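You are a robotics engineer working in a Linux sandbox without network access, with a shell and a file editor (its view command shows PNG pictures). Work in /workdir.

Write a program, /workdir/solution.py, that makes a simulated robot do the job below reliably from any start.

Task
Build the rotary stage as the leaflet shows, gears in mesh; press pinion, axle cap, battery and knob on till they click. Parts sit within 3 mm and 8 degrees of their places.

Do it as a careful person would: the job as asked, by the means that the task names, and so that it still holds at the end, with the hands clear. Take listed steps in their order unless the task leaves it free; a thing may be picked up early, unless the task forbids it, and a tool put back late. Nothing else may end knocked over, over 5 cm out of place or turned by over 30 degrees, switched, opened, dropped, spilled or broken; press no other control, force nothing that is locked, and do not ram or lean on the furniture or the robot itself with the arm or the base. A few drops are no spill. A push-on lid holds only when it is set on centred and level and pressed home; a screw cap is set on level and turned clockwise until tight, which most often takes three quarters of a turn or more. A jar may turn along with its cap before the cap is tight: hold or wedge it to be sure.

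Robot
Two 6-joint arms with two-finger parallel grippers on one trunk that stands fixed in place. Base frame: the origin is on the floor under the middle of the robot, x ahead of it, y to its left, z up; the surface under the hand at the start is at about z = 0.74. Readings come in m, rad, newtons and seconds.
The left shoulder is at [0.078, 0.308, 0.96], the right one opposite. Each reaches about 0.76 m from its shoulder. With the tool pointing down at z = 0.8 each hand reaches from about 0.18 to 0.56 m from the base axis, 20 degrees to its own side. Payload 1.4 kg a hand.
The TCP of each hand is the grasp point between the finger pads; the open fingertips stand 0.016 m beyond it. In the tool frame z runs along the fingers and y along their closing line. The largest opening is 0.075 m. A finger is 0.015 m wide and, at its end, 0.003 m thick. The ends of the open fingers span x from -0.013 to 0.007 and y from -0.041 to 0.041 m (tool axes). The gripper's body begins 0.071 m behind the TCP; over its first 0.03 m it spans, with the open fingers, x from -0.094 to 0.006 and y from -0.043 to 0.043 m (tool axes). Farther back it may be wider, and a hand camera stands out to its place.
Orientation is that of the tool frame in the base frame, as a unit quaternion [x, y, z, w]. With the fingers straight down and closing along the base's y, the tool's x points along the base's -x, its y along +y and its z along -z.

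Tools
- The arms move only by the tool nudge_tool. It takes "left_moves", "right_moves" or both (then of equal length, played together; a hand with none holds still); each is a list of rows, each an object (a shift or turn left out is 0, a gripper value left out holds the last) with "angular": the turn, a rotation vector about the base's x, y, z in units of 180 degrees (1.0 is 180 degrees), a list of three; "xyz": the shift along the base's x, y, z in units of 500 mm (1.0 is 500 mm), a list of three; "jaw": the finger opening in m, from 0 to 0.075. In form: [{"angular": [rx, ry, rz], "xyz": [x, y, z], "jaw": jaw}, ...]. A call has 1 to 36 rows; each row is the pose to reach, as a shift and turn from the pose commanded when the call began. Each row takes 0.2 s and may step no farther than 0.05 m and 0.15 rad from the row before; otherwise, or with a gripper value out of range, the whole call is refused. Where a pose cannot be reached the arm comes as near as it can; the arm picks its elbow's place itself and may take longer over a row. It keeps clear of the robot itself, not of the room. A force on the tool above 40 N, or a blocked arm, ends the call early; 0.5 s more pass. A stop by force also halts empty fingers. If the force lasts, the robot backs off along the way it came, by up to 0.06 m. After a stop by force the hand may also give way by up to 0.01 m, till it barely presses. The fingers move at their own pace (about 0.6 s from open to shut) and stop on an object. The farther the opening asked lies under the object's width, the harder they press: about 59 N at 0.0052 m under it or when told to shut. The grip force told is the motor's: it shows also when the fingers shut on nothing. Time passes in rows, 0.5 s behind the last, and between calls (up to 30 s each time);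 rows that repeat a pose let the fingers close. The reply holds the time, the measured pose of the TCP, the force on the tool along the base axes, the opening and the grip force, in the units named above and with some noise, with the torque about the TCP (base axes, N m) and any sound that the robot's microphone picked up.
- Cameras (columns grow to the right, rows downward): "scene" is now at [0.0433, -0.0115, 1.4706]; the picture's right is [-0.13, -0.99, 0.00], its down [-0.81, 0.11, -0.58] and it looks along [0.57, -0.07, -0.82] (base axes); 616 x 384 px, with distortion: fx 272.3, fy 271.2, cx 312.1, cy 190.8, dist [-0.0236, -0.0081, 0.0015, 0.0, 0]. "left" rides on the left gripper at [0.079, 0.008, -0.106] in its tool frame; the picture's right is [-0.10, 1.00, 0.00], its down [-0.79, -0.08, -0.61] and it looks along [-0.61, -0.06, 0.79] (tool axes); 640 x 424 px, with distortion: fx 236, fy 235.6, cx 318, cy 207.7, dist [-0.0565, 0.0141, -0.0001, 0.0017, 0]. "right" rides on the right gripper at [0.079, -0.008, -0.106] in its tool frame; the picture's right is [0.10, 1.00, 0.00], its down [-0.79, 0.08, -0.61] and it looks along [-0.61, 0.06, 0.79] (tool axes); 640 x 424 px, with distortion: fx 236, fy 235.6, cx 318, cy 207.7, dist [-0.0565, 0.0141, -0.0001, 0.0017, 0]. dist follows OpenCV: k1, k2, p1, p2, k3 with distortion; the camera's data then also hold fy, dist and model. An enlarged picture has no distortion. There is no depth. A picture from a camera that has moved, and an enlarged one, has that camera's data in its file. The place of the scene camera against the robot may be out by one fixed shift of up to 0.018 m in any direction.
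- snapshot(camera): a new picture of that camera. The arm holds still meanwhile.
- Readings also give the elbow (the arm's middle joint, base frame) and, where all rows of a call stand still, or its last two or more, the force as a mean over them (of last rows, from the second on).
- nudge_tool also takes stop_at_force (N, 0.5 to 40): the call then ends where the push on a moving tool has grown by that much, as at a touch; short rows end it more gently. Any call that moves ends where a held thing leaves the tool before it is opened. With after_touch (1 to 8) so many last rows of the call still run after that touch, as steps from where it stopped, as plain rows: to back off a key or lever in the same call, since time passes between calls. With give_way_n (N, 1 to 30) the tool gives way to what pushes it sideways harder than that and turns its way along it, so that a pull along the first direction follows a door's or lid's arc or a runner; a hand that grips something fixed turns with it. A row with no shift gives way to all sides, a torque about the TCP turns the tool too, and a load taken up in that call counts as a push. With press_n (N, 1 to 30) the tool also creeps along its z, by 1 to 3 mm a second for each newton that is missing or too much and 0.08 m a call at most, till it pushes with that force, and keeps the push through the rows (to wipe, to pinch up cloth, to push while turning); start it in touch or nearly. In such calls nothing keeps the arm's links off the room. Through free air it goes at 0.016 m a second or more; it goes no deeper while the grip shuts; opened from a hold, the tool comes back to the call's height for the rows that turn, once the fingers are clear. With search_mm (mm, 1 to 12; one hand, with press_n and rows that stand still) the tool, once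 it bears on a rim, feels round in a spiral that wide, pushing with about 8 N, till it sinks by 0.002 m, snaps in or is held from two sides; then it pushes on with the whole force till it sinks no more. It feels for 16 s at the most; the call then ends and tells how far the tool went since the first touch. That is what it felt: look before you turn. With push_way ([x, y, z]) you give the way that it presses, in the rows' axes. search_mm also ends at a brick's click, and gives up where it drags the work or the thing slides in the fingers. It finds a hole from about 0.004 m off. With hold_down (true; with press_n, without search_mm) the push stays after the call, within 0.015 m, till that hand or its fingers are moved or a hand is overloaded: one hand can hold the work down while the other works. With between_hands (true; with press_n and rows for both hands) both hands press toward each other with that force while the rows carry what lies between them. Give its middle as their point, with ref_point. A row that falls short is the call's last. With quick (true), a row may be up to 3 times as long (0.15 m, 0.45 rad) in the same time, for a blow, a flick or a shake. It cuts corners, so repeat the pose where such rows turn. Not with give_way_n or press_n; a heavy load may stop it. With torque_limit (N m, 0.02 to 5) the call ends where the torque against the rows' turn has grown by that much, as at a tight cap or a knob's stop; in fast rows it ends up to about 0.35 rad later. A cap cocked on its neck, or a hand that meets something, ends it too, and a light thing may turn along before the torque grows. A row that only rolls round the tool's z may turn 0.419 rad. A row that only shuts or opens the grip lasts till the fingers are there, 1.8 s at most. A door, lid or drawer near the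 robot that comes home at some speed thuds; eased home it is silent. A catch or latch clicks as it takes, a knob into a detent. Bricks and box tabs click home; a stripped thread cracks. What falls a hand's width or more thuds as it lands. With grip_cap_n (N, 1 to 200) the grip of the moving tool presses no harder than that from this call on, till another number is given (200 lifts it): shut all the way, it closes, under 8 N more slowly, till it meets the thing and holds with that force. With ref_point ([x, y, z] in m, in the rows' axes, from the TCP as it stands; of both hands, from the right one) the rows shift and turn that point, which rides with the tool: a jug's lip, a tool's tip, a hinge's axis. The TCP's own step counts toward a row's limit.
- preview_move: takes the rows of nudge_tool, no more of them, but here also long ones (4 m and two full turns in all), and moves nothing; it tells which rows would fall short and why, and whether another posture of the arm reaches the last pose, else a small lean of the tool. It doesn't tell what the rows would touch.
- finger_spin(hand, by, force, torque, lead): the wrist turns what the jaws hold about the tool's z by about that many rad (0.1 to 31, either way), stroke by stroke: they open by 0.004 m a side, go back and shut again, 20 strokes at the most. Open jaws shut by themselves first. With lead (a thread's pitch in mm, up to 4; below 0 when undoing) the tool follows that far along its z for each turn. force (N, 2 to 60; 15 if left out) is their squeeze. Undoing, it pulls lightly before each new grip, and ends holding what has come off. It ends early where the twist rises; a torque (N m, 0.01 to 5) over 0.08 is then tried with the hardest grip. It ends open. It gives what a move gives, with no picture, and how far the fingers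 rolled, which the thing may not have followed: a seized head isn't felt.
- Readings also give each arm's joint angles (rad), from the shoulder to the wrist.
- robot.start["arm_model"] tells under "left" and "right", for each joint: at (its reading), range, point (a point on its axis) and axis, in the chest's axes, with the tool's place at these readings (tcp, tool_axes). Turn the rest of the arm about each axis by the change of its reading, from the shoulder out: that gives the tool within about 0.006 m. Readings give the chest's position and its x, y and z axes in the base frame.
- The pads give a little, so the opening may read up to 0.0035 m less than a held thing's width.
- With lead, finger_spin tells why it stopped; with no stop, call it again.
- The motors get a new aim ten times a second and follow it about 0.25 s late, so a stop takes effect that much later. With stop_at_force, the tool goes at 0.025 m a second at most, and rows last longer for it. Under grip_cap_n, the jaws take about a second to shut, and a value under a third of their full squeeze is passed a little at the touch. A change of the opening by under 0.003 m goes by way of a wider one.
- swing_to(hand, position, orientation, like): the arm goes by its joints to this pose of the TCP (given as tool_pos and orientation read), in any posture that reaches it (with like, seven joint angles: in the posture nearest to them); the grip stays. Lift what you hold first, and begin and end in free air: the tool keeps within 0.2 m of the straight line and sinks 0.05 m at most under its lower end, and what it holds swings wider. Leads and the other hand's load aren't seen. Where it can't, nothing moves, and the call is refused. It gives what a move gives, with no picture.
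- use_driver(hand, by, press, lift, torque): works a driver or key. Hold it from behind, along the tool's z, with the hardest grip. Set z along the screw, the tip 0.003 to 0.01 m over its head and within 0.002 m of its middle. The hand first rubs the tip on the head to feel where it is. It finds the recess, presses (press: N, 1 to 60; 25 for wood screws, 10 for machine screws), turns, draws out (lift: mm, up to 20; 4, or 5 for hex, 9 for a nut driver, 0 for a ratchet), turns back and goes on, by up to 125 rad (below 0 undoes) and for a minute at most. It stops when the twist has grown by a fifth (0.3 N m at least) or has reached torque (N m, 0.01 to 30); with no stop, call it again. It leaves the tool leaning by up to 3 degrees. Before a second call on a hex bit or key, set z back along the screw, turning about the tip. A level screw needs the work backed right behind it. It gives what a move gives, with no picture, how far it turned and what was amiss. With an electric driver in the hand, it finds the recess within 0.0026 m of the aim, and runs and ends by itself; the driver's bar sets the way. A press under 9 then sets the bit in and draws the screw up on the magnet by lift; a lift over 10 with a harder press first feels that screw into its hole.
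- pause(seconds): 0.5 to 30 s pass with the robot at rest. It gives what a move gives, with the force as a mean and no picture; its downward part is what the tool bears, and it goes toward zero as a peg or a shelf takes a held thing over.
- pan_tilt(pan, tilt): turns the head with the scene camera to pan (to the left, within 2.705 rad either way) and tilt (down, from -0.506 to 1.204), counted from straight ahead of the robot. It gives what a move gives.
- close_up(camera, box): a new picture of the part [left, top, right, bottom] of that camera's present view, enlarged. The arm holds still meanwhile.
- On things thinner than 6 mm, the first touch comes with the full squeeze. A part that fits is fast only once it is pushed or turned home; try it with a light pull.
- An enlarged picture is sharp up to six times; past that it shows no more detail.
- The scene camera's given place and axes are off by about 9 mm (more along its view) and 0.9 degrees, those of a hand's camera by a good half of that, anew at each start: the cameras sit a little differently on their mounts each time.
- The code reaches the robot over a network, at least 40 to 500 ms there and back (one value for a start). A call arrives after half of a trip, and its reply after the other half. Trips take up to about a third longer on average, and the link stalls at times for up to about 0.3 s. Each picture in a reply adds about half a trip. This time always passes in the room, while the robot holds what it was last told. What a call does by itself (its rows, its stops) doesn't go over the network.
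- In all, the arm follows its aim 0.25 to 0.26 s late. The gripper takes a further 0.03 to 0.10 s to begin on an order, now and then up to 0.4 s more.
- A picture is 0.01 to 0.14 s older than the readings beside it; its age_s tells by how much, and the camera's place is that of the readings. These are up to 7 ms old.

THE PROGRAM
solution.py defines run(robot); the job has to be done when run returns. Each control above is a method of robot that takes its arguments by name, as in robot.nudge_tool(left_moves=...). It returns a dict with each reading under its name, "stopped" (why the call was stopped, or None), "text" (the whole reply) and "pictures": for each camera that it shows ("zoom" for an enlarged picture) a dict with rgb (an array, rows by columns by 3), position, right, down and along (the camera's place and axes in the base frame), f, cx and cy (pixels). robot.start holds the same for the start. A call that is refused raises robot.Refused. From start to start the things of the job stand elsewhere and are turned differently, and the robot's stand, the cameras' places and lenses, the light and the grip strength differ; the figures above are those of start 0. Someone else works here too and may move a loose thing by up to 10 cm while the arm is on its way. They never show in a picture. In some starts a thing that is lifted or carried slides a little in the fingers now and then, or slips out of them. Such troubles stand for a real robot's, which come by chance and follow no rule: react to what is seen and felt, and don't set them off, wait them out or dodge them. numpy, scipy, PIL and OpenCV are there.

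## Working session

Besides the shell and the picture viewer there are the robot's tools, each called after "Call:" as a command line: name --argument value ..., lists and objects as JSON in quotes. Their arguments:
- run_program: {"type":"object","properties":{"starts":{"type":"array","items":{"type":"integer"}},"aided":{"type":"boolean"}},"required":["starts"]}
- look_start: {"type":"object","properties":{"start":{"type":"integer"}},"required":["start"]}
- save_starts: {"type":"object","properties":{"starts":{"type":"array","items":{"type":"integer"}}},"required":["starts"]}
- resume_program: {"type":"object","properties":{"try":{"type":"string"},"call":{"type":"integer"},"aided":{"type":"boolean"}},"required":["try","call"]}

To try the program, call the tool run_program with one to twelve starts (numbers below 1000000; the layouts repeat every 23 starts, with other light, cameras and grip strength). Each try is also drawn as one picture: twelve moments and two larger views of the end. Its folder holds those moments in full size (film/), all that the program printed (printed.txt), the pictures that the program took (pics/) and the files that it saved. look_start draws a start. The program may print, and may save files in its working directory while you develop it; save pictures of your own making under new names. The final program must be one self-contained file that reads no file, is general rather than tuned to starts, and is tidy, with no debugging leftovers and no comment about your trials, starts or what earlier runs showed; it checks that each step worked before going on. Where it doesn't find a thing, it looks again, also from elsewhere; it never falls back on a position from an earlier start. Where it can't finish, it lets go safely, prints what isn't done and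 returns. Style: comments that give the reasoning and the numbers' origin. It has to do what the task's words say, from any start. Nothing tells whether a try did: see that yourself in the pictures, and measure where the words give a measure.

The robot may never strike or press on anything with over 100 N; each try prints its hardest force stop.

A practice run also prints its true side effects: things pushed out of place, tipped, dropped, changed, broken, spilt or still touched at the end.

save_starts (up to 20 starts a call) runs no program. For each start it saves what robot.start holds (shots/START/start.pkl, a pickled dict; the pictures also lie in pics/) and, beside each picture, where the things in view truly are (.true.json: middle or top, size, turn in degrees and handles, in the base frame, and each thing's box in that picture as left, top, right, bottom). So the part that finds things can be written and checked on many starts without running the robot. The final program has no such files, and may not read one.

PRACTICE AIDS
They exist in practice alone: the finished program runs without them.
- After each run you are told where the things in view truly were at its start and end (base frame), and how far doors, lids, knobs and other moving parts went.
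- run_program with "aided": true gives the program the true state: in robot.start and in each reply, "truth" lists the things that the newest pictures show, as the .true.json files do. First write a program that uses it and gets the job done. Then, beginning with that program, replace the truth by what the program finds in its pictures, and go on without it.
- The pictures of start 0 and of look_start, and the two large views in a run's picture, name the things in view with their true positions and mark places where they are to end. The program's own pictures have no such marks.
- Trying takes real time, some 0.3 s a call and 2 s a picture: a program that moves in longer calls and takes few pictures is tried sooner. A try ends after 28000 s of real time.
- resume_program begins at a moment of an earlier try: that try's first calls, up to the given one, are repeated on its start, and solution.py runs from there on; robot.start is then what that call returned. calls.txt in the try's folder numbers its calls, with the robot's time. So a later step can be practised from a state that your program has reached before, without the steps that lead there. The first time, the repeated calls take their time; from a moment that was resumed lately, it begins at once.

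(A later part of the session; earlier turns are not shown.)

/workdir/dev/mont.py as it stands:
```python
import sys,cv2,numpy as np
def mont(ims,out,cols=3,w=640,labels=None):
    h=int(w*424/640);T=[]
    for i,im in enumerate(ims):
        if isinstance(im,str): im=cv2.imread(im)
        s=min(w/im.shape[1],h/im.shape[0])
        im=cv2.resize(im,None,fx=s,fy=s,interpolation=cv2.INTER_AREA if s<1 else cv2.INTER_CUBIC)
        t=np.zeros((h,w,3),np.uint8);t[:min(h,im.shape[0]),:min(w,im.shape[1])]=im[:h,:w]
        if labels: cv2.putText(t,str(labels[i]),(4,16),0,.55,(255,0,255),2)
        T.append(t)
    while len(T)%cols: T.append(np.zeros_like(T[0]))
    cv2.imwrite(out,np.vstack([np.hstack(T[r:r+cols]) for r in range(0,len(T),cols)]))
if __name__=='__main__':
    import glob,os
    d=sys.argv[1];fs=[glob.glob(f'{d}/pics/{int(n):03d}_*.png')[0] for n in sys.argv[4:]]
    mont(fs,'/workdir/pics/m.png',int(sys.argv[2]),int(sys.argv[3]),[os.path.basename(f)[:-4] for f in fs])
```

```bash
cd /workdir; cat src/d_arm.py
```

```text
# ---------------------------------------------------------------- the arms

# From the robot's arm model: each joint's offset from the one before with the arm straight up, its
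# axis and its range. Angles count from that upright posture.
UPPER_ARM, FOREARM, WRIST, WRIST_TO_TCP = 264.0, 252.24, 74.0, np.array([44, 0, 166.3])
OFFSETS = [(0, 0, 0), (20, 0, 0), (0, 0, UPPER_ARM), (0, 0, FOREARM), (0, 0, WRIST), (0, 0, 0)]
AXES = np.array([(0, 0, 1), (0, 1, 0), (0, 1, 0), (0, 1, 0), (-1, 0, 0), (0, 0, -1)], float)
LOWEST, HIGHEST = np.array([-120, -88, 0, -74, -88, -118]), np.array([120, 118, 161, 101.8, 88, 118])
SHOULDERS = {"left": (60, 300, 960), "right": (60, -300, 960)}
BENCH = 740.0  # the table's height in the robot's frame, as the robot is told it
DECK = [Solid(oblong(346, 1000), 800, 858)]  # what the arms stand on, and the gap that they keep to it
DOWN = np.diag([-1.0, 1.0, -1.0])
TIP = np.array([0, 0, 15.8])


def tool_turn(yaw, tilt, roll=0.0):
    """Fingers down and facing yaw, then swung forward by tilt, then rolled about their own line."""
    return spin((0, 0, yaw)) @ spin((0, -tilt, 0)) @ DOWN @ spin((0, 0, roll))


def joint_frames(angles):
    """The frames of the six joints and of the tool, from the shoulder."""
    frames = [np.eye(4)]
    for offset, axis, angle in zip(OFFSETS, AXES, angles):
        frames.append(frames[-1] @ pose(offset, spin(axis * angle)))
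    return frames[1:] + [frames[-1] @ pose(WRIST_TO_TCP)]


def joint_angles(tools):
    """The inverse of joint_frames for any number of tool poses. Out of reach, the elbow comes out as 0."""
    turn = tools[..., :3, :3] @ DOWN
    wrist = tools[..., :3, 3] - tools[..., :3, :3] @ WRIST_TO_TCP
    swing = np.arctan2(wrist[..., 1], wrist[..., 0])
    cos, sin = np.cos(swing)[..., None], np.sin(swing)[..., None]
    ahead, aside = cos * turn[..., 0, :] + sin * turn[..., 1, :], cos * turn[..., 1, :] - sin * turn[..., 0, :]
    pitch = np.arctan2(ahead[..., 2], turn[..., 2, 2])
    out = np.hypot(wrist[..., 0], wrist[..., 1]) - OFFSETS[1][0] + WRIST * np.sin(pitch)
    up = wrist[..., 2] + WRIST * np.cos(pitch)
    elbow = np.arccos(np.clip((out ** 2 + up ** 2 - UPPER_ARM ** 2 - FOREARM ** 2) / (2 * UPPER_ARM * FOREARM), -1, 1))
    lift = np.arctan2(out, up) - np.arctan2(FOREARM * np.sin(elbow), UPPER_ARM + FOREARM * np.cos(elbow))
    return np.degrees(np.stack([swing, lift, elbow, pitch + np.pi - lift - elbow,
                                -np.arcsin(np.clip(aside[..., 2], -1, 1)), np.arctan2(aside[..., 0], aside[..., 1])], -1))


def gravity_levers(angles):
    """How far out the hand hangs from the shoulder, elbow and wrist, in units of 100 mm."""
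    frames = joint_frames(angles)
    weight = carry(frames[-1], (-40, 0, -120))
    return np.array([0, *[(weight - frame[:3, 3]) @ toward(angles[0]) for frame in frames[1:4]], 0, 0]) / 100


class Trouble(Exception):
    """A step did not go as it should; the caller decides how to go on."""


class Link:
    """The robot, with its newest readings and what its microphone has picked up."""

    def __init__(self, robot):
        self.robot, self.reply, self.clicks = robot, robot.start, 0

    def act(self, name, **arguments):
        try:
            self.reply = getattr(self.robot, name)(**arguments)
        except self.robot.Refused as refusal:
            raise Trouble(f"the robot refused {name}: {refusal}") from None
        self.clicks += any(sound in str(self.reply.get("heard")) for sound in ("snap", "click"))
        return self.reply

    def enlarge(self, camera, centre, half_width):
        """A picture of the camera's view around a pixel; the box is kept within the view."""
        size = np.array(self.robot.start["pictures"][camera]["rgb"].shape[1::-1])
        half = np.clip(half_width, size[0] / 12, size[0] / 2) * size / size[0]
        centre = np.clip(centre, half, size - half)
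        box = [int(value) for value in (*(centre - half), *(centre + half))]
        return View(self.robot.close_up(camera=camera, box=box)["pictures"]["zoom"])

    def picture(self, camera, frame, points, margin):
        """A picture that holds the points and margin (mm) around them, from a camera at frame."""
        lens, local = self.robot.start["pictures"][camera], carry(inverse(frame), points)
        depths = np.maximum(local[:, 2:], 30)
        pixels, border = lens["f"] * local[:, :2] / depths + (lens["cx"], lens["cy"]), lens["f"] * margin / depths
        low, high = (pixels - border).min(0), (pixels + border).max(0)
        return self.enlarge(camera, (low + high) / 2, np.max((high - low) * (0.5, 0.78)))


class Hand:
    """One arm, steered by where its tool truly is in the base's frame rather than by its readings.

    The difference is learnt from pictures of the base with a Kalman filter. Its state holds where the
    shoulder stands, each joint's offset and sag, the turn of the camera on its mount, and a local rest
    (backlash and all else) that fades as the hand moves on.
    """

    STAND, OFFSET, SAG, MOUNT, LOCAL = slice(0, 3), slice(3, 9), slice(9, 15), slice(15, 18), slice(18, 24)
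    SPREADS = np.array([12, 12, 8] + [2, 3, 3, 3, 3, 3.5] + [0.4] * 6 + [0.5] * 3 + [0.2] * 3 + [1.3] * 3)

    def __init__(self, link, side):
        self.link, self.side, self.shoulder = link, side, pose(UP * (TABLE - BENCH)) @ pose(SHOULDERS[side])
        self.given_mount = inverse(self.reading) @ camera_pose(link.robot.start["pictures"][side])
        self.mount, self.state, self.spread = self.given_mount, np.zeros(24), np.diag(self.SPREADS ** 2)
        self.part, self.held, self.width = None, None, 0  # what the fingers hold, its pose in them, its width
        self.placed = False  # till the base is found, the robot's own axes stand in for its frame

    def stand(self, robot_frame):
        """Takes the robot's pose in the base's frame, which is only roughly known, and learns anew."""
        self.shoulder, self.placed = robot_frame @ pose(SHOULDERS[self.side]), True
        self.state, self.spread = np.zeros(24), np.diag(self.SPREADS ** 2)

    def told(self, name):
        return np.array(self.link.reply[f"{self.side}_{name}"])

    @property
    def reading(self):
        return pose(1000 * self.told("tool_pos"), Rotation.from_quat(self.told("orientation")).as_matrix())

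    @property
    def opening(self):
        return 1000 * float(self.told("grip_width"))

    @property
    def push(self):
        """How hard the tool presses down (N). Upright forces show little of the joints' friction."""
        return float(self.told("ft_force")[2])

    @property
    def tool(self):
        return self.true_pose(self.reading, self.state)

    def true_pose(self, reading, state):
        angles = joint_angles(pose(np.negative(SHOULDERS[self.side])) @ reading)
        angles = angles + state[self.OFFSET] + state[self.SAG] * gravity_levers(angles)
        tool = pose(state[self.STAND]) @ self.shoulder @ joint_frames(angles)[-1]
        local = state[self.LOCAL]
        return pose(local[3:]) @ turned(tool, local[:3], tool[:3, 3])

    def eye(self, state=None):
        """The camera's pose in the tool's frame."""
        return turned(self.mount, (self.state if state is None else state)[self.MOUNT], TIP)

    def angles_for(self, tools):
        """Near enough the joint readings at which the tool takes these poses."""
        angles = joint_angles(inverse(pose(self.state[self.STAND]) @ self.shoulder) @ tools)
        usual_levers = np.array([0, 4.8, 2.6, 0.3, 0, 0])
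        return angles - (self.state[self.OFFSET] + self.state[self.SAG] * usual_levers) * (angles[..., 2:3] > 0)

    def reading_for(self, tool):
        reading = pose(SHOULDERS[self.side]) @ joint_frames(self.angles_for(tool))[-1]
        for _ in range(3):
            reading = reading @ inverse(self.true_pose(reading, self.state)) @ tool
        return reading

    # Moves. They count from the pose that is read rather than from the one last commanded: the
    # friction offset between the two then cancels as long as the joints keep their direction.

    def send(self, readings, jaw=None, **options):
        """Plays one row for each pose, in calls of 20 rows so that no turn nears half a circle."""
        start = before = self.reading
        for first in range(0, len(readings), 20):
            batch = readings[first:first + 20]
            rows = [{"xyz": ((row[:3, 3] - start[:3, 3]) / 500).tolist(),
                     "angular": (spin_of(row[:3, :3] @ start[:3, :3].T) / 180).tolist(),
                     **({} if jaw is None else {"jaw": float(np.clip(jaw, 0, 75)) / 1000})} for row in batch]
            reply = self.link.act("nudge_tool", **{f"{self.side}_moves": rows}, **options)
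            start = batch[-1]
            if reply["stopped"]:
                break
        # The local error keeps for about 100 mm; any move may cross the backlash.
        gone = np.linalg.norm(self.reading[:3, 3] - before[:3, 3]) + 3 * np.linalg.norm(spin_of(inverse(before) @ self.reading))
        kept = np.r_[np.ones(18), np.full(6, math.exp(-gone / 100))]
        self.state, self.spread = kept * self.state, np.outer(kept, kept) * self.spread
        self.spread += np.diag(self.SPREADS ** 2 * np.r_[np.zeros(18), np.maximum(1 - kept[18:] ** 2, 0.3)])
        return reply["stopped"]

    def rows_through(self, readings, stride):
        """Cuts straight lines through the poses into rows of stride (mm) and 8 degrees at the most."""
        rows, last = [], self.reading
        for goal in readings:
            shift, turn = goal[:3, 3] - last[:3, 3], spin_of(goal[:3, :3] @ last[:3, :3].T)
            count = math.ceil(max(np.linalg.norm(shift) / stride, np.linalg.norm(turn) / 8, 1e-6))
            rows += [pose(last[:3, 3] + shift * k / count, spin(turn * k / count) @ last[:3, :3])
                     for k in range(1, count + 1)]
            last = goal
        return rows

    def move(self, *tools, stride=20, jaw=None, **options):
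        """Goes straight through the poses; the last row is held once so that the arm catches up."""
        rows = self.rows_through([self.reading_for(tool) for tool in tools], stride)
        return self.send(rows + rows[-1:], jaw, **options)

    def shift(self, by, **options):
        return self.move(self.within_reach(pose(by) @ self.tool), **options)

    def set_jaw(self, opening):
        self.send([self.reading] * 2, opening)

    def travel(self, goal, height, jaw=None):
        """Rises to height (of the TCP), swings over the goal and comes down on it.

        The swing blends joint angles and corrects the place to an arc about the shoulder, so it
        neither leaves the arm's reach nor takes the wrist round through its stop. It comes no
        nearer to the leaflet than its ends do.
        """
        start = self.tool
        ends = [self.within_reach(pose(UP * max(0, height - end[2, 3])) @ end) for end in (start, goal)]
        angles = [self.angles_for(end) for end in ends]
        heights = [self.reading_for(end)[2, 3] for end in ends]
        over = []
        for share in np.linspace(0, 1, 2 + int(np.abs(angles[1] - angles[0]).max() / 7))[1:-1]:
            reading = pose(SHOULDERS[self.side]) @ joint_frames(angles[0] + share * (angles[1] - angles[0]))[-1]
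            reading[2, 3] = max(reading[2, 3], min(heights))
            beyond = self.true_pose(reading, self.state)[1, 3] - max(start[1, 3], goal[1, 3], 140)
            over.append(pose(-self.shoulder[1, :3] * max(0, beyond) * self.placed) @ reading)
        path = [self.reading_for(ends[0]), *over, self.reading_for(ends[1]), self.reading_for(goal)]
        rows = self.rows_through(path, 30 if self.part else 45)
        if self.send(rows + rows[-1:], jaw):
            raise Trouble(f"the {self.side} arm was stopped on its way: {self.link.reply['stopped']}")

    def within_reach(self, tool):
        """The pose, drawn in toward the shoulder as far as it takes to keep the elbow bent."""
        inward = unit((self.shoulder[:3, 3] - tool[:3, 3]) * (1, 1, 0))
        for _ in range(40):
            if self.angles_for(tool)[2] > 8:
                break
            tool = pose(2 * inward) @ tool
        return tool

    # Pictures

    def look(self, points, margin):
        """A picture of the points. Its camera pose is the true one, and it notes the reading."""
        view = self.link.picture(self.side, self.tool @ self.eye(), np.atleast_2d(points), margin)
        view.reading = view.camera @ inverse(self.given_mount)
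        view.camera, view.blind = self.true_pose(view.reading, self.state) @ self.eye(), self.in_the_way()
        return view

    def in_the_way(self, margin=1.5, load=True):
        """The fingers and their load, as things that hide others from the hand's camera."""
        frame = inverse(self.eye())
        things = [(fingers(self.opening, margin=margin), frame)]
        return things + ([(self.part.kind.solids, frame @ self.held)] if self.part and load else [])

    def find_fingers(self):
        """Finds where the camera truly sits. The gap between the open fingers gives its distance."""
        view, prior, solids = self.look(carry(self.tool, TIP), 62), inverse(self.given_mount), fingers(self.opening, DARK)
        trials = [pose(prior[:3, 3] * more) @ prior for more in np.arange(-0.1, 0.11, 0.025)]
        fit = max((Fit([view], solids, prior, doubt(6, 0.1), carry(prior, TIP), (3, 2, 1, 0.7, 0.5), begin=begin, step=0.5)
                   for _, begin in sweep(view, solids, trials, 12, step=1.0, keep=2)), key=lambda fit: fit.share)
        if fit.share < 0.45:
            raise Trouble(f"the {self.side} camera doesn't show its fingers clearly")
        self.mount = inverse(fit.frame)

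    def check_grip(self):
        """The opening reads up to 3.5 mm under a held part's width; empty fingers shut further."""
        if not self.width - 5 < self.opening < self.width + 3:
            raise Trouble(f"the {self.part.kind.name} is not in the fingers as it should be")

    def see_load(self):
        """Measures how the part sits in the fingers. If it isn't as gripped, it may have slid down or swung."""
        self.check_grip()
        kind, tool = self.part.kind, inverse(self.eye())
        size, others = max(kind.radius, kind.height / 2), self.in_the_way(1.0, load=False)

        def fit_from(held, shift, turn):
            return Fit([view], kind.solids, tool @ held, doubt(shift, turn, tool[:3, :3]), carry(tool, 8 * UP),
                       (3, 2, 1.2, 0.7, 0.5), others, step=0.7)

        view = self.look(carry(self.tool @ self.held, kind.middle), size + 9)
        fit = fit_from(self.held, (2, 1, 2), (1, 2, 2) if kind.period else (0.7, 1.2, 0.7))
        if fit.share < 0.8:
            view = self.look(carry(self.tool @ self.held, kind.middle) - 8 * UP, size + 18)
            down, fit = -self.tool[2, :3], fit_from(self.held, (2, 1, 2), (1, 2, 2))
            trials = [tool @ turned(pose(down * drop) @ self.held, (0, angle, 0), 8 * UP)
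                      for drop in range(0, 25, 4) for angle in range(-24, 25, 8)]
            for _, begin in sweep(view, kind.solids, trials, 5, others, 1.0, keep=5):
                other = fit_from(self.eye() @ begin, (4, 1, 4), (1, 5, 2))
                fit = other if other.share > fit.share + 0.08 else fit
        held = self.eye() @ fit.frame
        note("  load", f"{fit.share:.2f}", "slid", held[:3, 3] - self.held[:3, 3], "turn", spin_of(held[:3, :3] @ self.held[:3, :3].T))  #DBG
        if fit.share < 0.6:
            raise Trouble(f"the {self.side} camera doesn't show the {kind.name} in the fingers")
        self.held = held

    def find_base(self, view, things, pivot, learn=True):
        """Fits the base to a picture and gives the tool's true pose. Things (in the base's frame) hide it.

        An arm that presses on something bends by 0.25 mm a newton, and nothing is learnt from that.
        """
        def seen(state):
            return inverse(self.true_pose(view.reading, state) @ self.eye(state))

        def apart(frame, other):
            return np.r_[spin_of(frame[:3, :3] @ other[:3, :3].T), carry(frame, pivot) - carry(other, pivot)]

        def slopes(state):
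            return np.array([apart(seen(state + 0.01 * step), seen(state)) for step in np.eye(24)]).T / 0.01

        prior, slope = seen(self.state), slopes(self.state)
        expected = slope @ self.spread @ slope.T + (0 if learn else np.diag([0.5] * 3 + [3] * 3) ** 2)
        others = view.blind + [(solids, prior @ frame) for solids, frame in things]

        def fit_from(begin, reaches):
            return Fit([view], BASE, prior, np.linalg.inv(expected), carry(prior, pivot), reaches, others, begin)

        fit = fit_from(prior, (5, 3, 1.5, 0.8))
        if fit.share < 0.75:
            # A wrist that is off by up to 10 degrees turns the picture; the other errors mostly shift it.
            tool = inverse(self.eye())
            trials = [turned(prior, tool[:3, 2] * roll, tool[:3, 3]) for roll in range(-10, 11, 2)]
            fits = [fit_from(begin, (10, 6, 4, 3, 1.5, 0.8)) for _, begin in sweep(view, BASE, trials, 35, others, keep=4)]
            fit = max(fits + [fit], key=lambda fit: fit.share)
        if fit.share < 0.6 or fit.found < 80:
            raise Trouble(f"the {self.side} camera doesn't find the base")
        if learn:
            state = self.state
            for _ in range(3):
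                slope = slopes(state)
                expected = slope @ self.spread @ slope.T
                gain = self.spread @ slope.T @ np.linalg.inv(expected)
                state = self.state + gain @ (apart(fit.frame, seen(state)) + slope @ (state - self.state))
            self.state, self.spread = state, self.spread - gain @ (expected - fit.spread) @ gain.T
        view.camera = inverse(fit.frame)
        return view.camera @ inverse(self.eye())
```

```bash
cd /workdir; cat src/f_scene.py
```

```text
# ---------------------------------------------------------------- finding things on the table

HUES = {"red": (-20, 12), "orange": (12, 30), "yellow": (30, 70), "green": (90, 170), "blue": (205, 250)}


def silhouette(view, solids, frame):
    mask = np.zeros(view.size[::-1], np.uint8)
    for solid in solids:
        pixels = view.pixels(carry(inverse(view.camera) @ frame, solid.corners))
        cv2.fillConvexPoly(mask, cv2.convexHull(np.round(16 * np.clip(pixels, -4e3, 4e3)).astype(np.int32)), 1, shift=4)
    return mask


class Paints:
    """Which pixels of a view have which of the kit's colours. The grey table serves as white."""

    def __init__(self, view):
        self.view = view
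        table = np.stack([*np.meshgrid(*np.linspace(NEAR, FAR, 60).T), np.full((60, 60), TABLE)], -1)
        pixels = view.pixels(carry(inverse(view.camera), table[np.abs(table[..., :2]).max(-1) > 110]))
        pixels = pixels[view.holds(pixels, 0)]
        grey = np.median(view.colours(pixels[None])[0] if len(pixels) else view.rgb[0], 0)
        hue, depth, light = cv2.split(cv2.cvtColor(view.rgb / np.maximum(grey, 1), cv2.COLOR_RGB2HSV))
        self.masks = {name: (np.abs(wrap(hue - (low + high) / 2)) < (high - low) / 2) * np.clip(depth / 0.15 - 1.5, 0, 1)
                      for name, (low, high) in HUES.items()}
        self.masks[DARK] = (depth < 0.4) * np.clip((0.68 - light) / 0.15, 0, 1)

    def matches(self, kind, postures, things):
        """Yields (score, pose) wherever one of the postures fills its silhouette and no more with the
        kind's paint. The silhouettes of the things already known count neither for nor against.
        """
        view, free = self.view, np.ones(self.view.size[::-1], np.float32)
        for solids, frame in things:
            free[cv2.dilate(silhouette(view, solids, frame), np.ones((3, 3))) > 0] = 0
        mask = (self.masks[kind.paint] * free).astype(np.float32)
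        corners = np.vstack([solid.corners for solid in kind.painted])
        middle, scale = corners.mean(0), view.f / np.linalg.norm(self.on_plane(view.size / 2, 0) - view.camera[:3, 3])
        size = scale * np.sqrt(np.prod(np.sort(np.ptp(corners, axis=0))[1:]))
        blobs = cv2.GaussianBlur(mask, (0, 0), size / 4) - cv2.GaussianBlur(mask, (0, 0), size / 2)
        peaks = np.argwhere((blobs > 0.06) & (blobs == cv2.dilate(blobs, np.ones((int(size / 4) * 2 + 1,) * 2))))
        for pixel, posture in itertools.product(peaks[:, ::-1], postures):
            inner = carry(posture, middle)
            frame = pose(self.on_plane(pixel, inner[2]) - inner) @ posture
            if not (np.all(frame[:2, 3] > NEAR) and np.all(frame[:2, 3] < FAR)):
                continue
            inside = silhouette(view, kind.painted, frame)
            ring = cv2.dilate(inside, np.ones((2 * int(3 * scale) + 3,) * 2))
            x, y, width, height = cv2.boundingRect(ring)
            reach = int(max(width, height) / 3)
            box = np.s_[y:y + height + 2 * reach, x:x + width + 2 * reach]
            if min(x, y) == 0 or np.any((x + width, y + height) >= view.size):
                continue

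            def share(shape):
                shape = shape[y:y + height, x:x + width].astype(np.float32)
                painted, counted = (cv2.matchTemplate(np.pad(image, reach)[box], shape, cv2.TM_CCORR) for image in (mask, free))
                return painted / (0.75 * counted + 0.25 * shape.sum())

            _, score, _, best = cv2.minMaxLoc(share(inside) - share(ring - inside))
            yield score, pose(self.on_plane(pixel + best - reach, inner[2]) - inner) @ posture

    def on_plane(self, pixel, height):
        camera = self.view.camera
        ray = camera[:3, :3] @ self.view.rays(pixel)
        return camera[:3, 3] + ray * (height - camera[2, 3]) / min(ray[2], -0.05)


def around(view, things, place):
    """Those of the things that stand near enough to a place to hide it, in the camera's frame."""
    return [(solids, inverse(view.camera) @ frame) for solids, frame in things
            if np.linalg.norm(frame[:2, 3] - place[:2]) < 200]


def fit_part(view, kind, frames, others, reach, height_doubt):
    """The best fit of a part within reach (mm) of any of the poses, as (share of its outline, pose).

    It may slide and turn on what it lies on; its height is known to within height_doubt.
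    """
    back, best = inverse(view.camera), (0.0, frames[0])
    weights = doubt((30, 30, height_doubt), (0.4, 0.4, 30 if kind.period or lean(frames[0]) > 5 else 0.1), back[:3, :3])
    for _, begin in sweep(view, kind.solids, [back @ frame for frame in frames], reach, others, 1.5, keep=3):
        prior = view.camera @ begin
        prior[2, 3] = frames[0][2, 3]
        fit = Fit([view], kind.solids, back @ prior, weights, carry(back, prior[:3, 3]), (3, 2, 1.2, 0.7), others, begin, 1.0)
        if fit.share > best[0] and fit.found > 20:
            best = fit.share, view.camera @ fit.frame
    return best


def turns_of(kind, frame, span=36):
    """The pose in all turns that look different, within a span of degrees."""
    span = min(span, kind.period)
    return [turned(frame, UP * yaw, carry(frame, kind.middle)) for yaw in (np.arange(-span / 2, span / 2, min(9, span / 6)) if span else [0])]


def spot(kind, paints, things):
    """The pose of a part of this kind that is not among the things, or None.

    Its paint shows where to look; of those places, the one at which its edges fit best is taken.
    """
    level = TABLE + 20 * (kind.name == "platter")
    postures = [upright(0, 0, level, yaw) for yaw in (range(0, 180, 15) if kind.name == "battery" else [0])]
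    matches = sorted(((score, frame, paint.view) for paint in paints for score, frame in paint.matches(kind, postures, things)),
                     key=lambda match: -match[0])
    tried, best = [], (1.15, None)
    for score, frame, view in matches:
        if score < 0.35 or score + 0.9 < best[0] or len(tried) > 5:
            break
        if all(np.linalg.norm(frame[:3, 3] - other[:3, 3]) > 12 for other in tried):
            tried.append(frame)
            others = view.blind + around(view, [(BASE, np.eye(4)), *things], frame[:3, 3])
            trials = turns_of(kind, frame, 36 if kind.name == "battery" else 180)
            share, frame = fit_part(view, kind, trials, others, 4 + kind.radius / 4, view.height_doubt)
            if share > 0.6 and score + share > best[0]:
                best = score + share, frame
    return best[1]


class Head:
    """The scene camera. Its pose is taken from the base, so what it finds comes out in the base's frame."""

    def __init__(self, link):
        self.link, self.camera, self.robot_frame = link, None, None

    def look(self, points, margin):
        view = self.link.picture("scene", self.camera, np.atleast_2d(points), margin)
        view.camera, view.height_doubt = self.camera, 0.7
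        return view

    def bright_squares(self, view):
        """Guesses at the base's pose in the robot's frame: 200 mm squares that are lighter on all sides."""
        grid, guesses = np.arange(-130, 131) * 5.0, []
        for yaw in range(0, 90, 5):
            plane = upright(500, 0, BENCH - TABLE, yaw)
            points = carry(plane, np.stack([*np.meshgrid(grid, grid), np.zeros((len(grid),) * 2)], -1))
            pixels = view.pixels(carry(inverse(view.camera), points))
            light = np.log(view.colours(pixels).min(-1) + 10) * view.holds(pixels, 0)
            # Strips 160 x 15 mm, centred 10 mm within and 15 mm beyond each side.
            sides = [np.roll(strip, 18 * way, axis) - np.roll(strip, 23 * way, axis) for way in (1, -1)
                     for axis, strip in enumerate((cv2.blur(light, (33, 3)), cv2.blur(light, (3, 33))))]
            score = np.min(sides, 0) * (np.hypot(points[..., 0] - 500, points[..., 1]) < 480)
            best = np.unravel_index(score.argmax(), score.shape)
            guesses.append((score[best], upright(*points[best], yaw)))
        guesses.sort(key=lambda guess: -guess[0])
        return [frame for k, (_, frame) in enumerate(guesses)
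                if all(np.linalg.norm(frame[:3, 3] - other[:3, 3]) > 60 for _, other in guesses[:k])][:2]

    def find_base(self, things):
        """Finds the base, turning the head if need be, and from it the poses of camera and robot."""
        if self.camera is not None:
            prior = inverse(self.camera)
            fit = Fit([self.look(np.zeros(3), 135)], BASE, prior, doubt(1, 0.2), prior[:3, 3], (2, 1.5),
                      [(solids, prior @ frame) for solids, frame in things])
            if fit.share > 0.7 and np.linalg.norm(fit.frame[:3, 3] - prior[:3, 3]) < 1.5:
                return
        pan, tilt = self.link.reply["head pan, tilt"]
        for look in ((pan, tilt), (0.0, 1.0), (0.5, 0.9), (-0.5, 0.9)):
            if look != (pan, tilt):
                self.link.act("pan_tilt", pan=look[0], tilt=look[1])
            whole = self.link.enlarge("scene", np.zeros(2), math.inf)
            for guess in self.bright_squares(whole):
                view = self.link.picture("scene", whole.camera, guess[None, :3, 3], 135)
                fits = []
                for quarter in range(0, 360, 90):
                    prior = inverse(view.camera) @ guess @ upright(0, 0, 0, quarter)
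                    others = [(solids, prior @ frame) for solids, frame in things]
                    _, begin = sweep(view, BASE, [prior @ upright(0, 0, 0, yaw) for yaw in (-4, -2, 0, 2, 4)], 15, others)[0]
                    weights = doubt(20, (1.5, 1.5, 5), prior[:3, :3])
                    fits.append(Fit([view], BASE, prior, weights, prior[:3, 3], (6, 4, 2, 1.5), others, begin))
                fit = max(fits, key=lambda fit: fit.share)
                note("base", [round(float(fit.share), 2) for fit in fits])  #DBG
                if fit.share > 0.65:
                    base = view.camera @ fit.frame
                    self.camera = inverse(fit.frame)
                    self.robot_frame = inverse(upright(*base[:3, 3], heading(base[:3, 0])))
                    return
        raise Trouble("the base is nowhere to be seen")

    def tiles(self):
        """Four pictures that together show this job's stretch of the table."""
        size = (FAR - NEAR) / 2
        return [self.look([(*xy, TABLE) for xy in oblong(*size, at)], 45) for at in oblong(*size, (NEAR + FAR) / 2)]
```

```bash
cd /workdir; cat src/g_task.py
```

```text
# ---------------------------------------------------------------- the job

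HIGHEST_THING = 58.0  # the platter's top on the finished stage
SQUEEZE = 8.0  # asking for this much under a part's width gives the full grip
TRIES = 7

# Large parts are sought first, so that small ones of the same colour aren't seen in them.
SEARCH_ORDER = ("platter", "gear", "battery", "idler", "pinion", "post", "post", "post", "knob", "bush", "cap", "motor")
MATES = {"idler": "pinion", "gear": "idler"}


class Job:
    def __init__(self, robot):
        self.link = Link(robot)
        self.head, self.hands = Head(self.link), [Hand(self.link, side) for side in SHOULDERS]
        self.parts, self.taught, self.parked, self.robot_frame = [], set(), set(), None
        self.failed = []  # (hand, tool pose) wherever the present step went wrong

    def things(self, but=None):
        return [(part.kind.solids, part.frame) for part in self.parts if part is not but]

    def loose(self, name):
        return [part for part in self.parts if part.kind.name == name and not part.seated]

    # Getting about

    def cruise(self, hand, goal):
        """A height of the TCP at which camera and load pass 20 mm over everything, at either end."""
        points = gripper_points(40)
        if hand.part:
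            points = np.vstack([points, carry(hand.held, hand.part.kind.corners - 9 * UP)])
        return HIGHEST_THING + 20 - min((points @ tool[2, :3]).min() for tool in (hand.tool, goal))

    def travel(self, hand, goal, jaw=None):
        for other in self.hands:
            if other is not hand:
                self.park(other)
        self.parked.discard(hand)
        hand.travel(goal, self.cruise(hand, goal), jaw)

    def park(self, hand):
        """Swings a hand out to its own side, high up, out of the other's way and the head's view."""
        if hand not in self.parked:
            outward = 55 if hand.side == "left" else -55
            goal = hand.shoulder @ pose(290 * toward(outward) + 40 * UP, tool_turn(outward, 10))
            hand.travel(goal, self.cruise(hand, goal))
            self.parked.add(hand)

    def teach(self, hand):
        """Shows a hand the base from three postures, from which it learns how its joints are off."""
        bearing = heading(-hand.shoulder[:3, 3])
        for roll, tilt, height in ((0, 15, 170), (45, 30, 130), (-45, 0, 130)):
            goal = pose(UP * height + 30 * toward(bearing), tool_turn(bearing + roll, tilt))
            while hand.angles_for(goal)[2] < 35:
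                goal = pose(-10 * toward(bearing)) @ goal
            self.travel(hand, goal, jaw=75)
            if not roll:
                hand.find_fingers()
            hand.find_base(hand.look([(*xy, 0) for xy in oblong(200, 200)], 25), self.things(), np.zeros(3))
        note(hand.side, "taught", hand.state[:18], "mount", hand.mount[:3, 3] - hand.given_mount[:3, 3])  #DBG
        self.taught.add(hand)

    # Finding

    def survey(self):
        """Finds the base and every loose part anew, since someone may have moved them."""
        for hand in self.hands:
            self.park(hand)
        self.parts = [part for part in self.parts if part.seated]
        self.head.find_base(self.things())
        if self.robot_frame is None or np.linalg.norm(self.head.robot_frame[:2, 3] - self.robot_frame[:2, 3]) > 25:
            self.robot_frame, self.taught = self.head.robot_frame, set()
            for hand in self.hands:
                hand.stand(self.robot_frame)
        self.search(self.head.tiles())

    def search(self, views):
        """Seeks in the views all parts that are not yet known."""
        paints, wanted = [Paints(view) for view in views], list(SEARCH_ORDER)
        for part in self.parts:
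            wanted.remove(part.kind.name)
        for name in wanted:
            frame = spot(KINDS[name], paints, self.things())
            if frame is not None:
                self.parts.append(Part(KINDS[name], frame))
            else:  #DBG
                note("  not found:", name)  #DBG
        survey_note(self)  #DBG

    def locate(self, hand, part, reach):
        """Finds a part anew with the hand's camera, within reach (mm) of where it was thought to be."""
        kind = part.kind
        view = hand.look(part.middle, max(kind.radius, kind.height / 2) + reach + 4)
        others = view.blind + around(view, [(BASE, np.eye(4)), *self.things(part)], part.middle)
        share, found = fit_part(view, kind, turns_of(kind, part.frame, 36 * (reach > 10)), others, reach, view.height_doubt)
        note("  locate", kind.name, f"{share:.2f}", "moved", found[:3, 3] - part.frame[:3, 3], "yaw", round(heading(found[:3, 0]), 1))  #DBG
        if share < 0.55:
            raise Trouble(f"the {hand.side} camera doesn't show the {kind.name} where it was")
        part.frame = upright(*found[:3, 3], heading(found[:3, 0]))

    # Picking

    def plan(self, part, seat):
        beneath = [(REST, part.frame)] if part.kind.name == "platter" else []
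        planner = Planner(self.hands, part.kind, [(BASE, np.eye(4)), (DECK, self.robot_frame), *self.things(part)], self.failed)
        return planner.first_move(part.frame, seat, beneath)

    def pick(self, part, seat, move):
        """Picks a part up and gives the move that it was gripped for, planned anew from close by."""
        kind, hand = part.kind, None
        for _ in range(3):
            if move.cost >= IMPOSSIBLE:
                raise Trouble(f"no hand can grip the {kind.name}")
            if move.hand is hand:
                break
            hand = move.hand
            if hand not in self.taught:
                self.teach(hand)
            over = hand.within_reach(raised(part.frame @ move.grip, kind.height - min(kind.lows) + 30))
            self.travel(hand, over, move.width + PICK_ROOM + 10)
            self.locate(hand, part, 25)
            move = self.plan(part, seat)
        else:
            raise Trouble(f"neither hand is sure to reach the {kind.name}")
        note(kind.name, hand.side, f"tilt {180 - lean(move.grip):.0f} cost {move.cost:.1f} goal", move.goal[:3, 3], "angles", hand.angles_for(part.frame @ move.grip))  #DBG
        over = raised(part.frame @ move.grip, kind.height - carry(move.grip, TIP)[2] + 6)
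        if np.linalg.norm(spin_of(inverse(hand.tool) @ over)) > 25:
            self.travel(hand, over, move.width + PICK_ROOM)
        else:
            hand.move(raised(over, 12), over, jaw=move.width + PICK_ROOM)
        for attempt in range(4):
            self.locate(hand, part, 7)
            goal = part.frame @ move.grip
            miss = goal[:3, 3] - hand.tool[:3, 3]
            note("  miss", miss, "push", hand.push)  #DBG
            if attempt and np.linalg.norm(miss[:2]) < 1.8 and abs(miss[2]) < 1.2:
                break
            if hand.move(pose(miss * (1, 1, 0)) @ hand.tool, goal, stride=8) or hand.push > 12:
                raise Trouble(f"the fingers met something on their way to the {kind.name}")
        if np.linalg.norm(miss[:2]) > 5 or abs(miss[2]) > 4:
            raise Trouble(f"the {hand.side} arm falls short of the {kind.name}")
        hand.set_jaw(move.width - SQUEEZE)
        hand.part, hand.held, hand.width = part, inverse(hand.tool) @ part.frame, move.width
        hand.held[1, 3] = 0  # the pads have pushed the part to their middle
        note("  gripped", round(hand.opening, 1), hand.told("finger_force"))  #DBG
        hand.check_grip()
        hand.shift(25 * UP, stride=10)
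        hand.check_grip()
        return move

    # Fitting

    def sight(self, hand, seat, learn=True):
        """The held part's pose in the base's frame, from one picture of both."""
        hand.check_grip()
        if hand.part.kind.name == "platter":
            return self.sight_from_head(hand)
        view = hand.look([seat[:3, 3], seat[:3, 3] * (1, 1, 0)], 75)
        return hand.find_base(view, self.things(hand.part), seat[:3, 3], learn) @ hand.held

    def sight_from_head(self, hand):
        """The platter hides the base from the hand that holds it, so the head looks in its place."""
        tool, solids = hand.tool, hand.part.kind.solids
        view = self.head.look((tool @ hand.held)[:3, 3], 110)
        back = inverse(view.camera)
        prior, others = back @ tool @ hand.held, [(ARM_END, back @ tool)]
        weights = doubt((6, 6, 1.5), (0.3, 0.3, 1), back[:3, :3])
        fits = [Fit([view], solids, prior, weights, prior[:3, 3], (3, 2, 1.2), others, begin, 1.0)
                for _, begin in sweep(view, solids, [prior], 10, others, 1.5)]
        note("  head", [(round(fit.share, 2), fit.found, (view.camera @ fit.frame - tool @ hand.held)[:3, 3]) for fit in fits])  #DBG
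        if fits and fits[0].share > 0.5 and fits[0].found > 150:
            hand.state[hand.LOCAL][3:] += (view.camera @ fits[0].frame - tool @ hand.held)[:3, 3]
        return hand.tool @ hand.held

    def in_mesh(self, kind, seat):
        """A gear's seat, turned by as much as its mate stands off the leaflet's turn, the other way."""
        if kind.name not in MATES:
            return seat
        mate = next(part for part in self.parts if part.kind.name == MATES[kind.name])
        off = wrap(heading(mate.frame[:3, 0]) - heading(dict(STEPS)[mate.kind.name][:3, 0]), mate.kind.period)
        note("  mate off", round(off, 1))  #DBG
        return seat @ upright(0, 0, 0, -off * kind.period / mate.kind.period)

    def insert(self, hand, seat):
        """Lines the part up over its seat and lowers it. Tells whether it went all the way."""
        kind = hand.part.kind

        def aim(height):
            return raised(seat, height) @ inverse(hand.held)

        def off(learn=False):
            now = self.sight(hand, seat, learn)
            note("  at", now[:3, 3] - seat[:3, 3], "turn", spin_of(now[:3, :3] @ seat[:3, :3].T), "F", hand.told("ft_force"), "w", round(hand.opening, 1), extra(self.link.reply))  #DBG
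            truth_note(self, hand.part, now)  #DBG
            return now[:3, 3] - seat[:3, 3]

        miss = off(learn=True)
        for gap in (9, 3.5, 3.5, 3.5):
            hand.move(aim(kind.entry + gap), stride=8)
            miss = off(learn=hand.push < 4)
            if miss[2] < kind.entry + 7 and np.linalg.norm(miss[:2]) < 1.4:
                break
        # The arm yields about 1 mm a newton, so a part that lands on the rim bears on it only lightly.
        hand.move(aim(kind.entry - 3.5), stride=3)
        radii = [0, 2.5, 3, 4, 4.5]
        for _ in range(9):
            miss = off()
            if np.linalg.norm(miss[:2]) > 6:
                break
            if miss[2] < (4 if kind.clicks else 2.2):
                return np.linalg.norm(miss[:2]) < 3.5
            if hand.push < 2.5:
                hand.shift(-UP * (miss[2] + 4 if miss[2] < kind.entry - 2 else 3), stride=4, stop_at_force=12)
            elif radii:
                self.feel(hand, miss, radii.pop(0))
            else:
                break
        return False

    def feel(self, hand, miss, radius):
        """Slides a part that is caught toward its seat and round it, pushing with about 4 N.

        A harder push would swing the wrist and take the part farther off. Teeth and corners are
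        also turned a little to and fro.
        """
        kind, tool = hand.part.kind, hand.tool
        middle, foot = np.r_[-miss[:2], 0.7 * (hand.push - 4)], (tool @ hand.held)[:3, 3]
        twist = kind.period / 4 if kind.name in MATES else 2 * (kind.period == 180)
        ring = [pose(middle + radius * toward(angle)) @ turned(tool, UP * twist * toward(angle)[1], foot)
                for angle in range(0, 361, 36) if radius]
        hand.move(pose(middle) @ tool, *ring, pose(middle) @ tool, stride=3)

    def press(self, hand, clicks):
        """Presses down, a few newtons more each time, till there are more clicks than those given."""
        for _ in range(9):
            if self.link.clicks > clicks or hand.push > 30 or hand.shift(-4 * UP, stride=2):
                break
            note("  press", hand.told("ft_force"), extra(self.link.reply))  #DBG
        return self.link.clicks > clicks

    def ease(self, hand):
        """Takes the push off, so that the arm doesn't spring when the fingers open."""
        for _ in range(5):
            if hand.push < 4:
                break
            hand.shift(UP * hand.push * 0.6)

    def fit(self, move):
        """Fits the part in hand. A gear whose teeth land on its mate's is tried in other turns."""
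        hand, part, clicks = move.hand, move.hand.part, self.link.clicks
        kind, goal = part.kind, self.in_mesh(part.kind, move.goal)
        for share in (0, 0.2, -0.2, 0.4, -0.4):
            seat = goal @ upright(0, 0, 0, share * kind.period * (kind.name in MATES))
            over = raised(seat, kind.entry + 22) @ inverse(hand.held)
            if share:
                hand.move(over, stride=8)
            else:
                self.travel(hand, over)
            hand.see_load()
            if self.insert(hand, seat):
                break
            hand.shift(UP * (over[2, 3] - hand.tool[2, 3] + hand.push), stride=8)
        else:
            raise Trouble(f"the {kind.name} doesn't go into its seat")
        if kind.clicks and not self.press(hand, clicks):
            raise Trouble(f"the {kind.name} doesn't click")
        self.ease(hand)
        self.let_go(hand, seat, RELEASE_ROOM)
        self.inspect(hand, part)
        part.seated = True

    def let_go(self, hand, frame, room):
        part, hand.part = hand.part, None
        part.frame = frame
        hand.set_jaw(hand.width + room)
        hand.shift(UP * (carry(frame, part.kind.corners)[:, 2].max() + 14 - carry(hand.tool, TIP)[2]), stride=10)

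    def inspect(self, hand, part):
        """Checks that a part sits down on its seat, and notes how the gears are turned."""
        seat = part.frame
        if part.kind.name == "platter":
            self.park(hand)
            view = self.head.look(seat[:3, 3], 110)
        else:
            view = hand.look([seat[:3, 3], seat[:3, 3] * (1, 1, 0)], 75)
            hand.find_base(view, self.things(), seat[:3, 3])
        back = inverse(view.camera)

        def fit_at_seat(part):
            # The seat holds it sideways, so where the picture shows it tells its height.
            prior, others = back @ part.frame, view.blind + around(view, [(BASE, np.eye(4)), *self.things(part)], part.middle)
            weights = doubt((0.25, 0.25, 6), (0.7, 0.7, 8 if part.kind.period else 0.1), back[:3, :3])
            return max((Fit([view], part.kind.solids, prior, weights, prior[:3, 3], (2.5, 1.5, 0.8), others, back @ begin, 1.0)
                        for begin in turns_of(part.kind, part.frame, 36 * (part.kind.period < 180))), key=lambda fit: fit.share)

        for other in self.parts:
            if other is part or (other.seated and other.kind.name in MATES.values()):
                fit = fit_at_seat(other)
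                found = view.camera @ fit.frame
                note("  inspect", other.kind.name, f"{fit.share:.2f}", fit.found, found[:3, 3] - other.frame[:3, 3], spin_of(found[:3, :3] @ other.frame[:3, :3].T))  #DBG
                truth_note(self, other, other.frame)  #DBG
                if other is part and (fit.share < 0.5 or np.linalg.norm(found[:3, 3] - seat[:3, 3]) > 2.6):
                    raise Trouble(f"the {part.kind.name} doesn't sit on its seat")
                if fit.share > 0.7 and fit.found > 60:
                    other.frame = upright(*other.frame[:3, 3], heading(found[:3, 0]))

    def set_down(self, hand, goal):
        self.travel(hand, raised(goal, 25) @ inverse(hand.held))
        hand.see_load()
        hand.move(raised(goal, 6) @ inverse(hand.held), stride=8)
        for _ in range(8):
            if hand.push > 4 or hand.shift(-2.5 * UP):
                break
        self.let_go(hand, goal, PICK_ROOM)

    def empty_hands(self):
        """Puts a part that is still held back where it came from, or opens fingers that hold none."""
        for hand in self.hands:
            try:
                if hand.part:
                    hand.check_grip()
                    self.set_down(hand, hand.part.frame)
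            except Trouble:
                hand.part = None
                hand.set_jaw(max(hand.opening, hand.width) + RELEASE_ROOM)

    def step(self, name, seat):
        """Brings one part to its seat, by way of a new grip on the table if need be."""
        self.failed = []
        for _ in range(TRIES):
            try:
                self.survey()
                choices = [(self.plan(part, seat), part) for part in self.loose(name)]
                if not choices:
                    raise Trouble(f"the {name} is not to be seen")
                move, part = min(choices, key=lambda choice: choice[0].cost)
                move = self.pick(part, seat, move)
                if move.goal[2, 3] > TABLE:
                    return self.fit(move)
                self.set_down(move.hand, move.goal)
            except Trouble as trouble:
                print(f"{trouble}; looking again")
                note("TROUBLE", trouble, extra(self.link.reply))  #DBG
                self.failed += [(hand, hand.tool) for hand in self.hands if hand not in self.parked]
                self.empty_hands()
        raise Trouble(f"gave up on the {name}")


def run(robot):
    robot = spy(robot)  #DBG
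    job, done = Job(robot), 0
    try:
        for name, seat in STEPS:
            job.step(name, seat)
            done += 1
    except Trouble as trouble:
        print(f"{trouble}. Not fitted: {', '.join(name for name, _ in STEPS[done:])}")
    else:
        print("The rotary stage is built.")
    for hand in job.hands:
        try:
            job.park(hand)
        except Trouble as trouble:
            print(trouble)
```

View /workdir/start0/pics/000_scene.png

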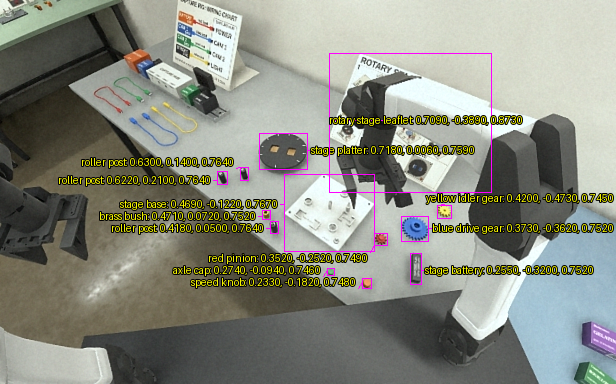

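```bash
cd /workdir/dev; cat common.py plan_test.py det_test.py show.py far.py; ls ../runs ../runs/*012* | head -50
```

```text
import sys,glob,pickle,json,os
src=''.join(open(f).read() for f in sorted(glob.glob('/workdir/src/*.py')))
exec(compile(src,'src_all','exec'))
sys.path.insert(0,'/workdir/dev')
from mont import mont
np.set_printoptions(precision=2,suppress=True,linewidth=190)
def draw(view,items,scale=1,others=()):
    im=cv2.resize(view.rgb[...,::-1].astype(np.uint8),None,fx=scale,fy=scale,interpolation=cv2.INTER_CUBIC)
    for solids,frame,col in items:
        e=Edges(view,solids,frame,others,step=.7)
        for p in e.pixels: cv2.circle(im,tuple(np.round((p+.5)*scale-.5).astype(int)),0,col,-1)
    return im
from common import *
import time
NAMES={'roller post':'post','brass bush':'bush','gear motor':'motor','yellow idler gear':'idler','blue drive gear':'gear','stage platter':'platter','red pinion':'pinion','axle cap':'cap','stage battery':'battery','speed knob':'knob'}
class R: pass
def world(s):
    r=R();r.start=pickle.load(open(f'../shots/{s}/start.pkl','rb'));T=json.load(open(f'../shots/{s}/pics/000_scene.true.json'))['things']
    b=[t for t in T if t['name']=='stage base'][0];W=inverse(upright(b['centre'][0]*1e3,b['centre'][1]*1e3,752,b['yaw']))
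    link=Link(r);hands=[Hand(link,s) for s in SHOULDERS]
    for h in hands: h.stand(W)
    parts=[Part(KINDS[NAMES[t['name']]],W@upright(t['centre'][0]*1e3,t['centre'][1]*1e3,760 if 'platter' in t['name'] else 740,t['yaw'])) for t in T if t['name'] in NAMES]
    return hands,parts,W
if __name__=='__main__':
  for s in map(int,sys.argv[1:]):
    hands,parts,W=world(s);out=[];t0=time.time()
    for name,seat in STEPS:
        c=[p for p in parts if p.kind.name==name and not p.seated]
        if not c: out.append(name+' ?');continue
        p=c[0];things=[(BASE,np.eye(4)),(DECK,W)]+[(q.kind.solids,q.frame) for q in parts if q is not p]
        txt=name
        for k in range(3):
            m=Planner(hands,p,things,[]).first_move(seat)
            if m.cost>=IMPOSSIBLE: txt+=' XXX';p.frame=seat;break
            t=p.frame@m.grip;e=m.hand.angles_for(t)[2];e2=m.hand.angles_for(m.goal@m.grip)[2]
            txt+=f' {m.hand.side[0]}{180-lean(m.grip):.0f}:{min(m.cost,99):.1f}'+(f'(e{e:.0f},{e2:.0f})' if min(e,e2)<28 else '')+('' if m.width else f'DRAG{np.linalg.norm(m.goal[:3,3]-p.frame[:3,3]):.0f}');p.frame=m.goal
            if m.width and m.goal[2,3]>TABLE+1: break
        p.seated=True
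        if k or m.cost>2.5: out.append(txt)
    print(s,f'{time.time()-t0:.0f}s',' | '.join(out))
from show import *
import time
def read(f):
    j=json.load(open(f[:-4]+'.json'));j['rgb']=cv2.imread(f)[...,::-1].copy();return View(j)
def views(s):
    V=[read(f) for f in s['files']]
    for v in V: v.camera=s['cam'];v.height_doubt=.7
    return V
S=pickle.load(open('surveys.pkl','rb'))
if __name__=='__main__':
  for s in S[int(sys.argv[1])::int(sys.argv[2])]:
    t0=time.time();P=[Paints(v) for v in views(s)];things=[];out=[]
    for name in SEARCH_ORDER:
        k=KINDS[name];g=spot(k,P,things)
        if g is None: out.append(name+' MISSING');continue
        things.append((k.solids,g));e=min([np.linalg.norm((g[:3,3]-c)[:2]) for n,c,y in s['truth'] if n==name],default=-1)
        if e>4 or e<0: out.append(f'{name} {e:.0f}')
    print(s['name'],f'{time.time()-t0:.0f}s',out,'ghosts',[n for n in KINDS if spot(KINDS[n],P,things) is not None],flush=True)
"""show.py RUN cols width n... : pictures of calls with the best fit drawn (green good, red not)"""
from common import *
def load(run):
    d=glob.glob(f'/workdir/runs/{run}*')[0];L=pickle.load(open(d+'/log.pkl','rb'))
    files=[f for f in sorted(glob.glob(d+'/pics/*.png'),key=lambda f:int(os.path.basename(f).split('_')[0])) if '/000_' not in f]
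    it=iter(files);FILES[d]={n:[next(it,None) for c in r['pictures']] for n,(name,k,r) in enumerate(L['log']) if n and r.get('pictures')}
    return d,L
FILES={}
def view_of(d,n):
    f=FILES[d][n][0];j=json.load(open(f[:-4]+'.json'));j['rgb']=cv2.imread(f)[...,::-1].copy();return j
def overlay(d,L,n,gamma=.8,scale=2):
    j=view_of(d,n);v=View(j);im=cv2.resize((255*(j['rgb'][...,::-1]/255.)**gamma).astype(np.uint8),None,fx=scale,fy=scale,interpolation=cv2.INTER_CUBIC)
    F=[f for f in L['fits'] if f['n']==n];txt=str(n)
    for kind in {f['kind'] for f in F}:
        f=max([f for f in F if f['kind']==kind],key=lambda f:f['share']);txt+=f" {kind} {f['share']:.2f}"
        for p,g in zip(v.pixels(f['pts']),f['good']): cv2.circle(im,tuple(np.round((p+.5)*scale-.5).astype(int)),2,(0,255,0) if g else (255,0,255),-1)
    cv2.putText(im,txt,(8,40),0,1.4,(0,0,255),3);return im
if __name__=='__main__':
    d,L=load(sys.argv[1]);mont([overlay(d,L,int(n)) for n in sys.argv[4:]],'/workdir/pics/m.png',int(sys.argv[2]),int(sys.argv[3]))
from plan_test import *
np.set_printoptions(precision=0)
D={}
for s in range(23):
    hands,parts,W=world(s)
    sh=np.array([h.shoulder[:2,3] for h in hands])
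    row=[f"base {np.linalg.norm(sh,axis=1).round()}"]
    D.setdefault('base',[]).append(np.linalg.norm(sh,axis=1).min())
    for p in parts:
        r=np.linalg.norm(sh-p.frame[:2,3],axis=1);D.setdefault(p.kind.name,[]).append(r.min())
        if r.min()>620 or (p.kind.name=='battery' and r.min()>520):
            k=r.argmin();row.append(f"{p.kind.name} {r.min():.0f}"+(f" off{wrap(heading(p.frame[:3,0])-heading(p.frame[:2,3]-sh[k]),180):.0f}" if p.kind.period==180 else ''))
    print(s,' | '.join(row))
for k,v in D.items(): print(k,len(v),np.percentile(v,[0,25,50,75,90,100]))
../runs:
003_start4
004_start4
005_start4
006_start14
006_start8
006_start9
007_start4
008_start23
008_start24
008_start25
008_start26
008_start27
008_start28
008_start29
008_start30
009_start31
009_start33
009_start35
009_start36
009_start38
009_start41
009_start44
009_start45
010_start47
010_start50
010_start52
010_start54
011_start0
012_start55
012_start57
012_start59
012_start60
012_start62
012_start63
012_start64
012_start65

../runs/012_start55:
calls.txt
film
film.png
log.pkl
notes.txt
pics
printed.txt
solution.py

../runs/012_start57:
calls.txt
```

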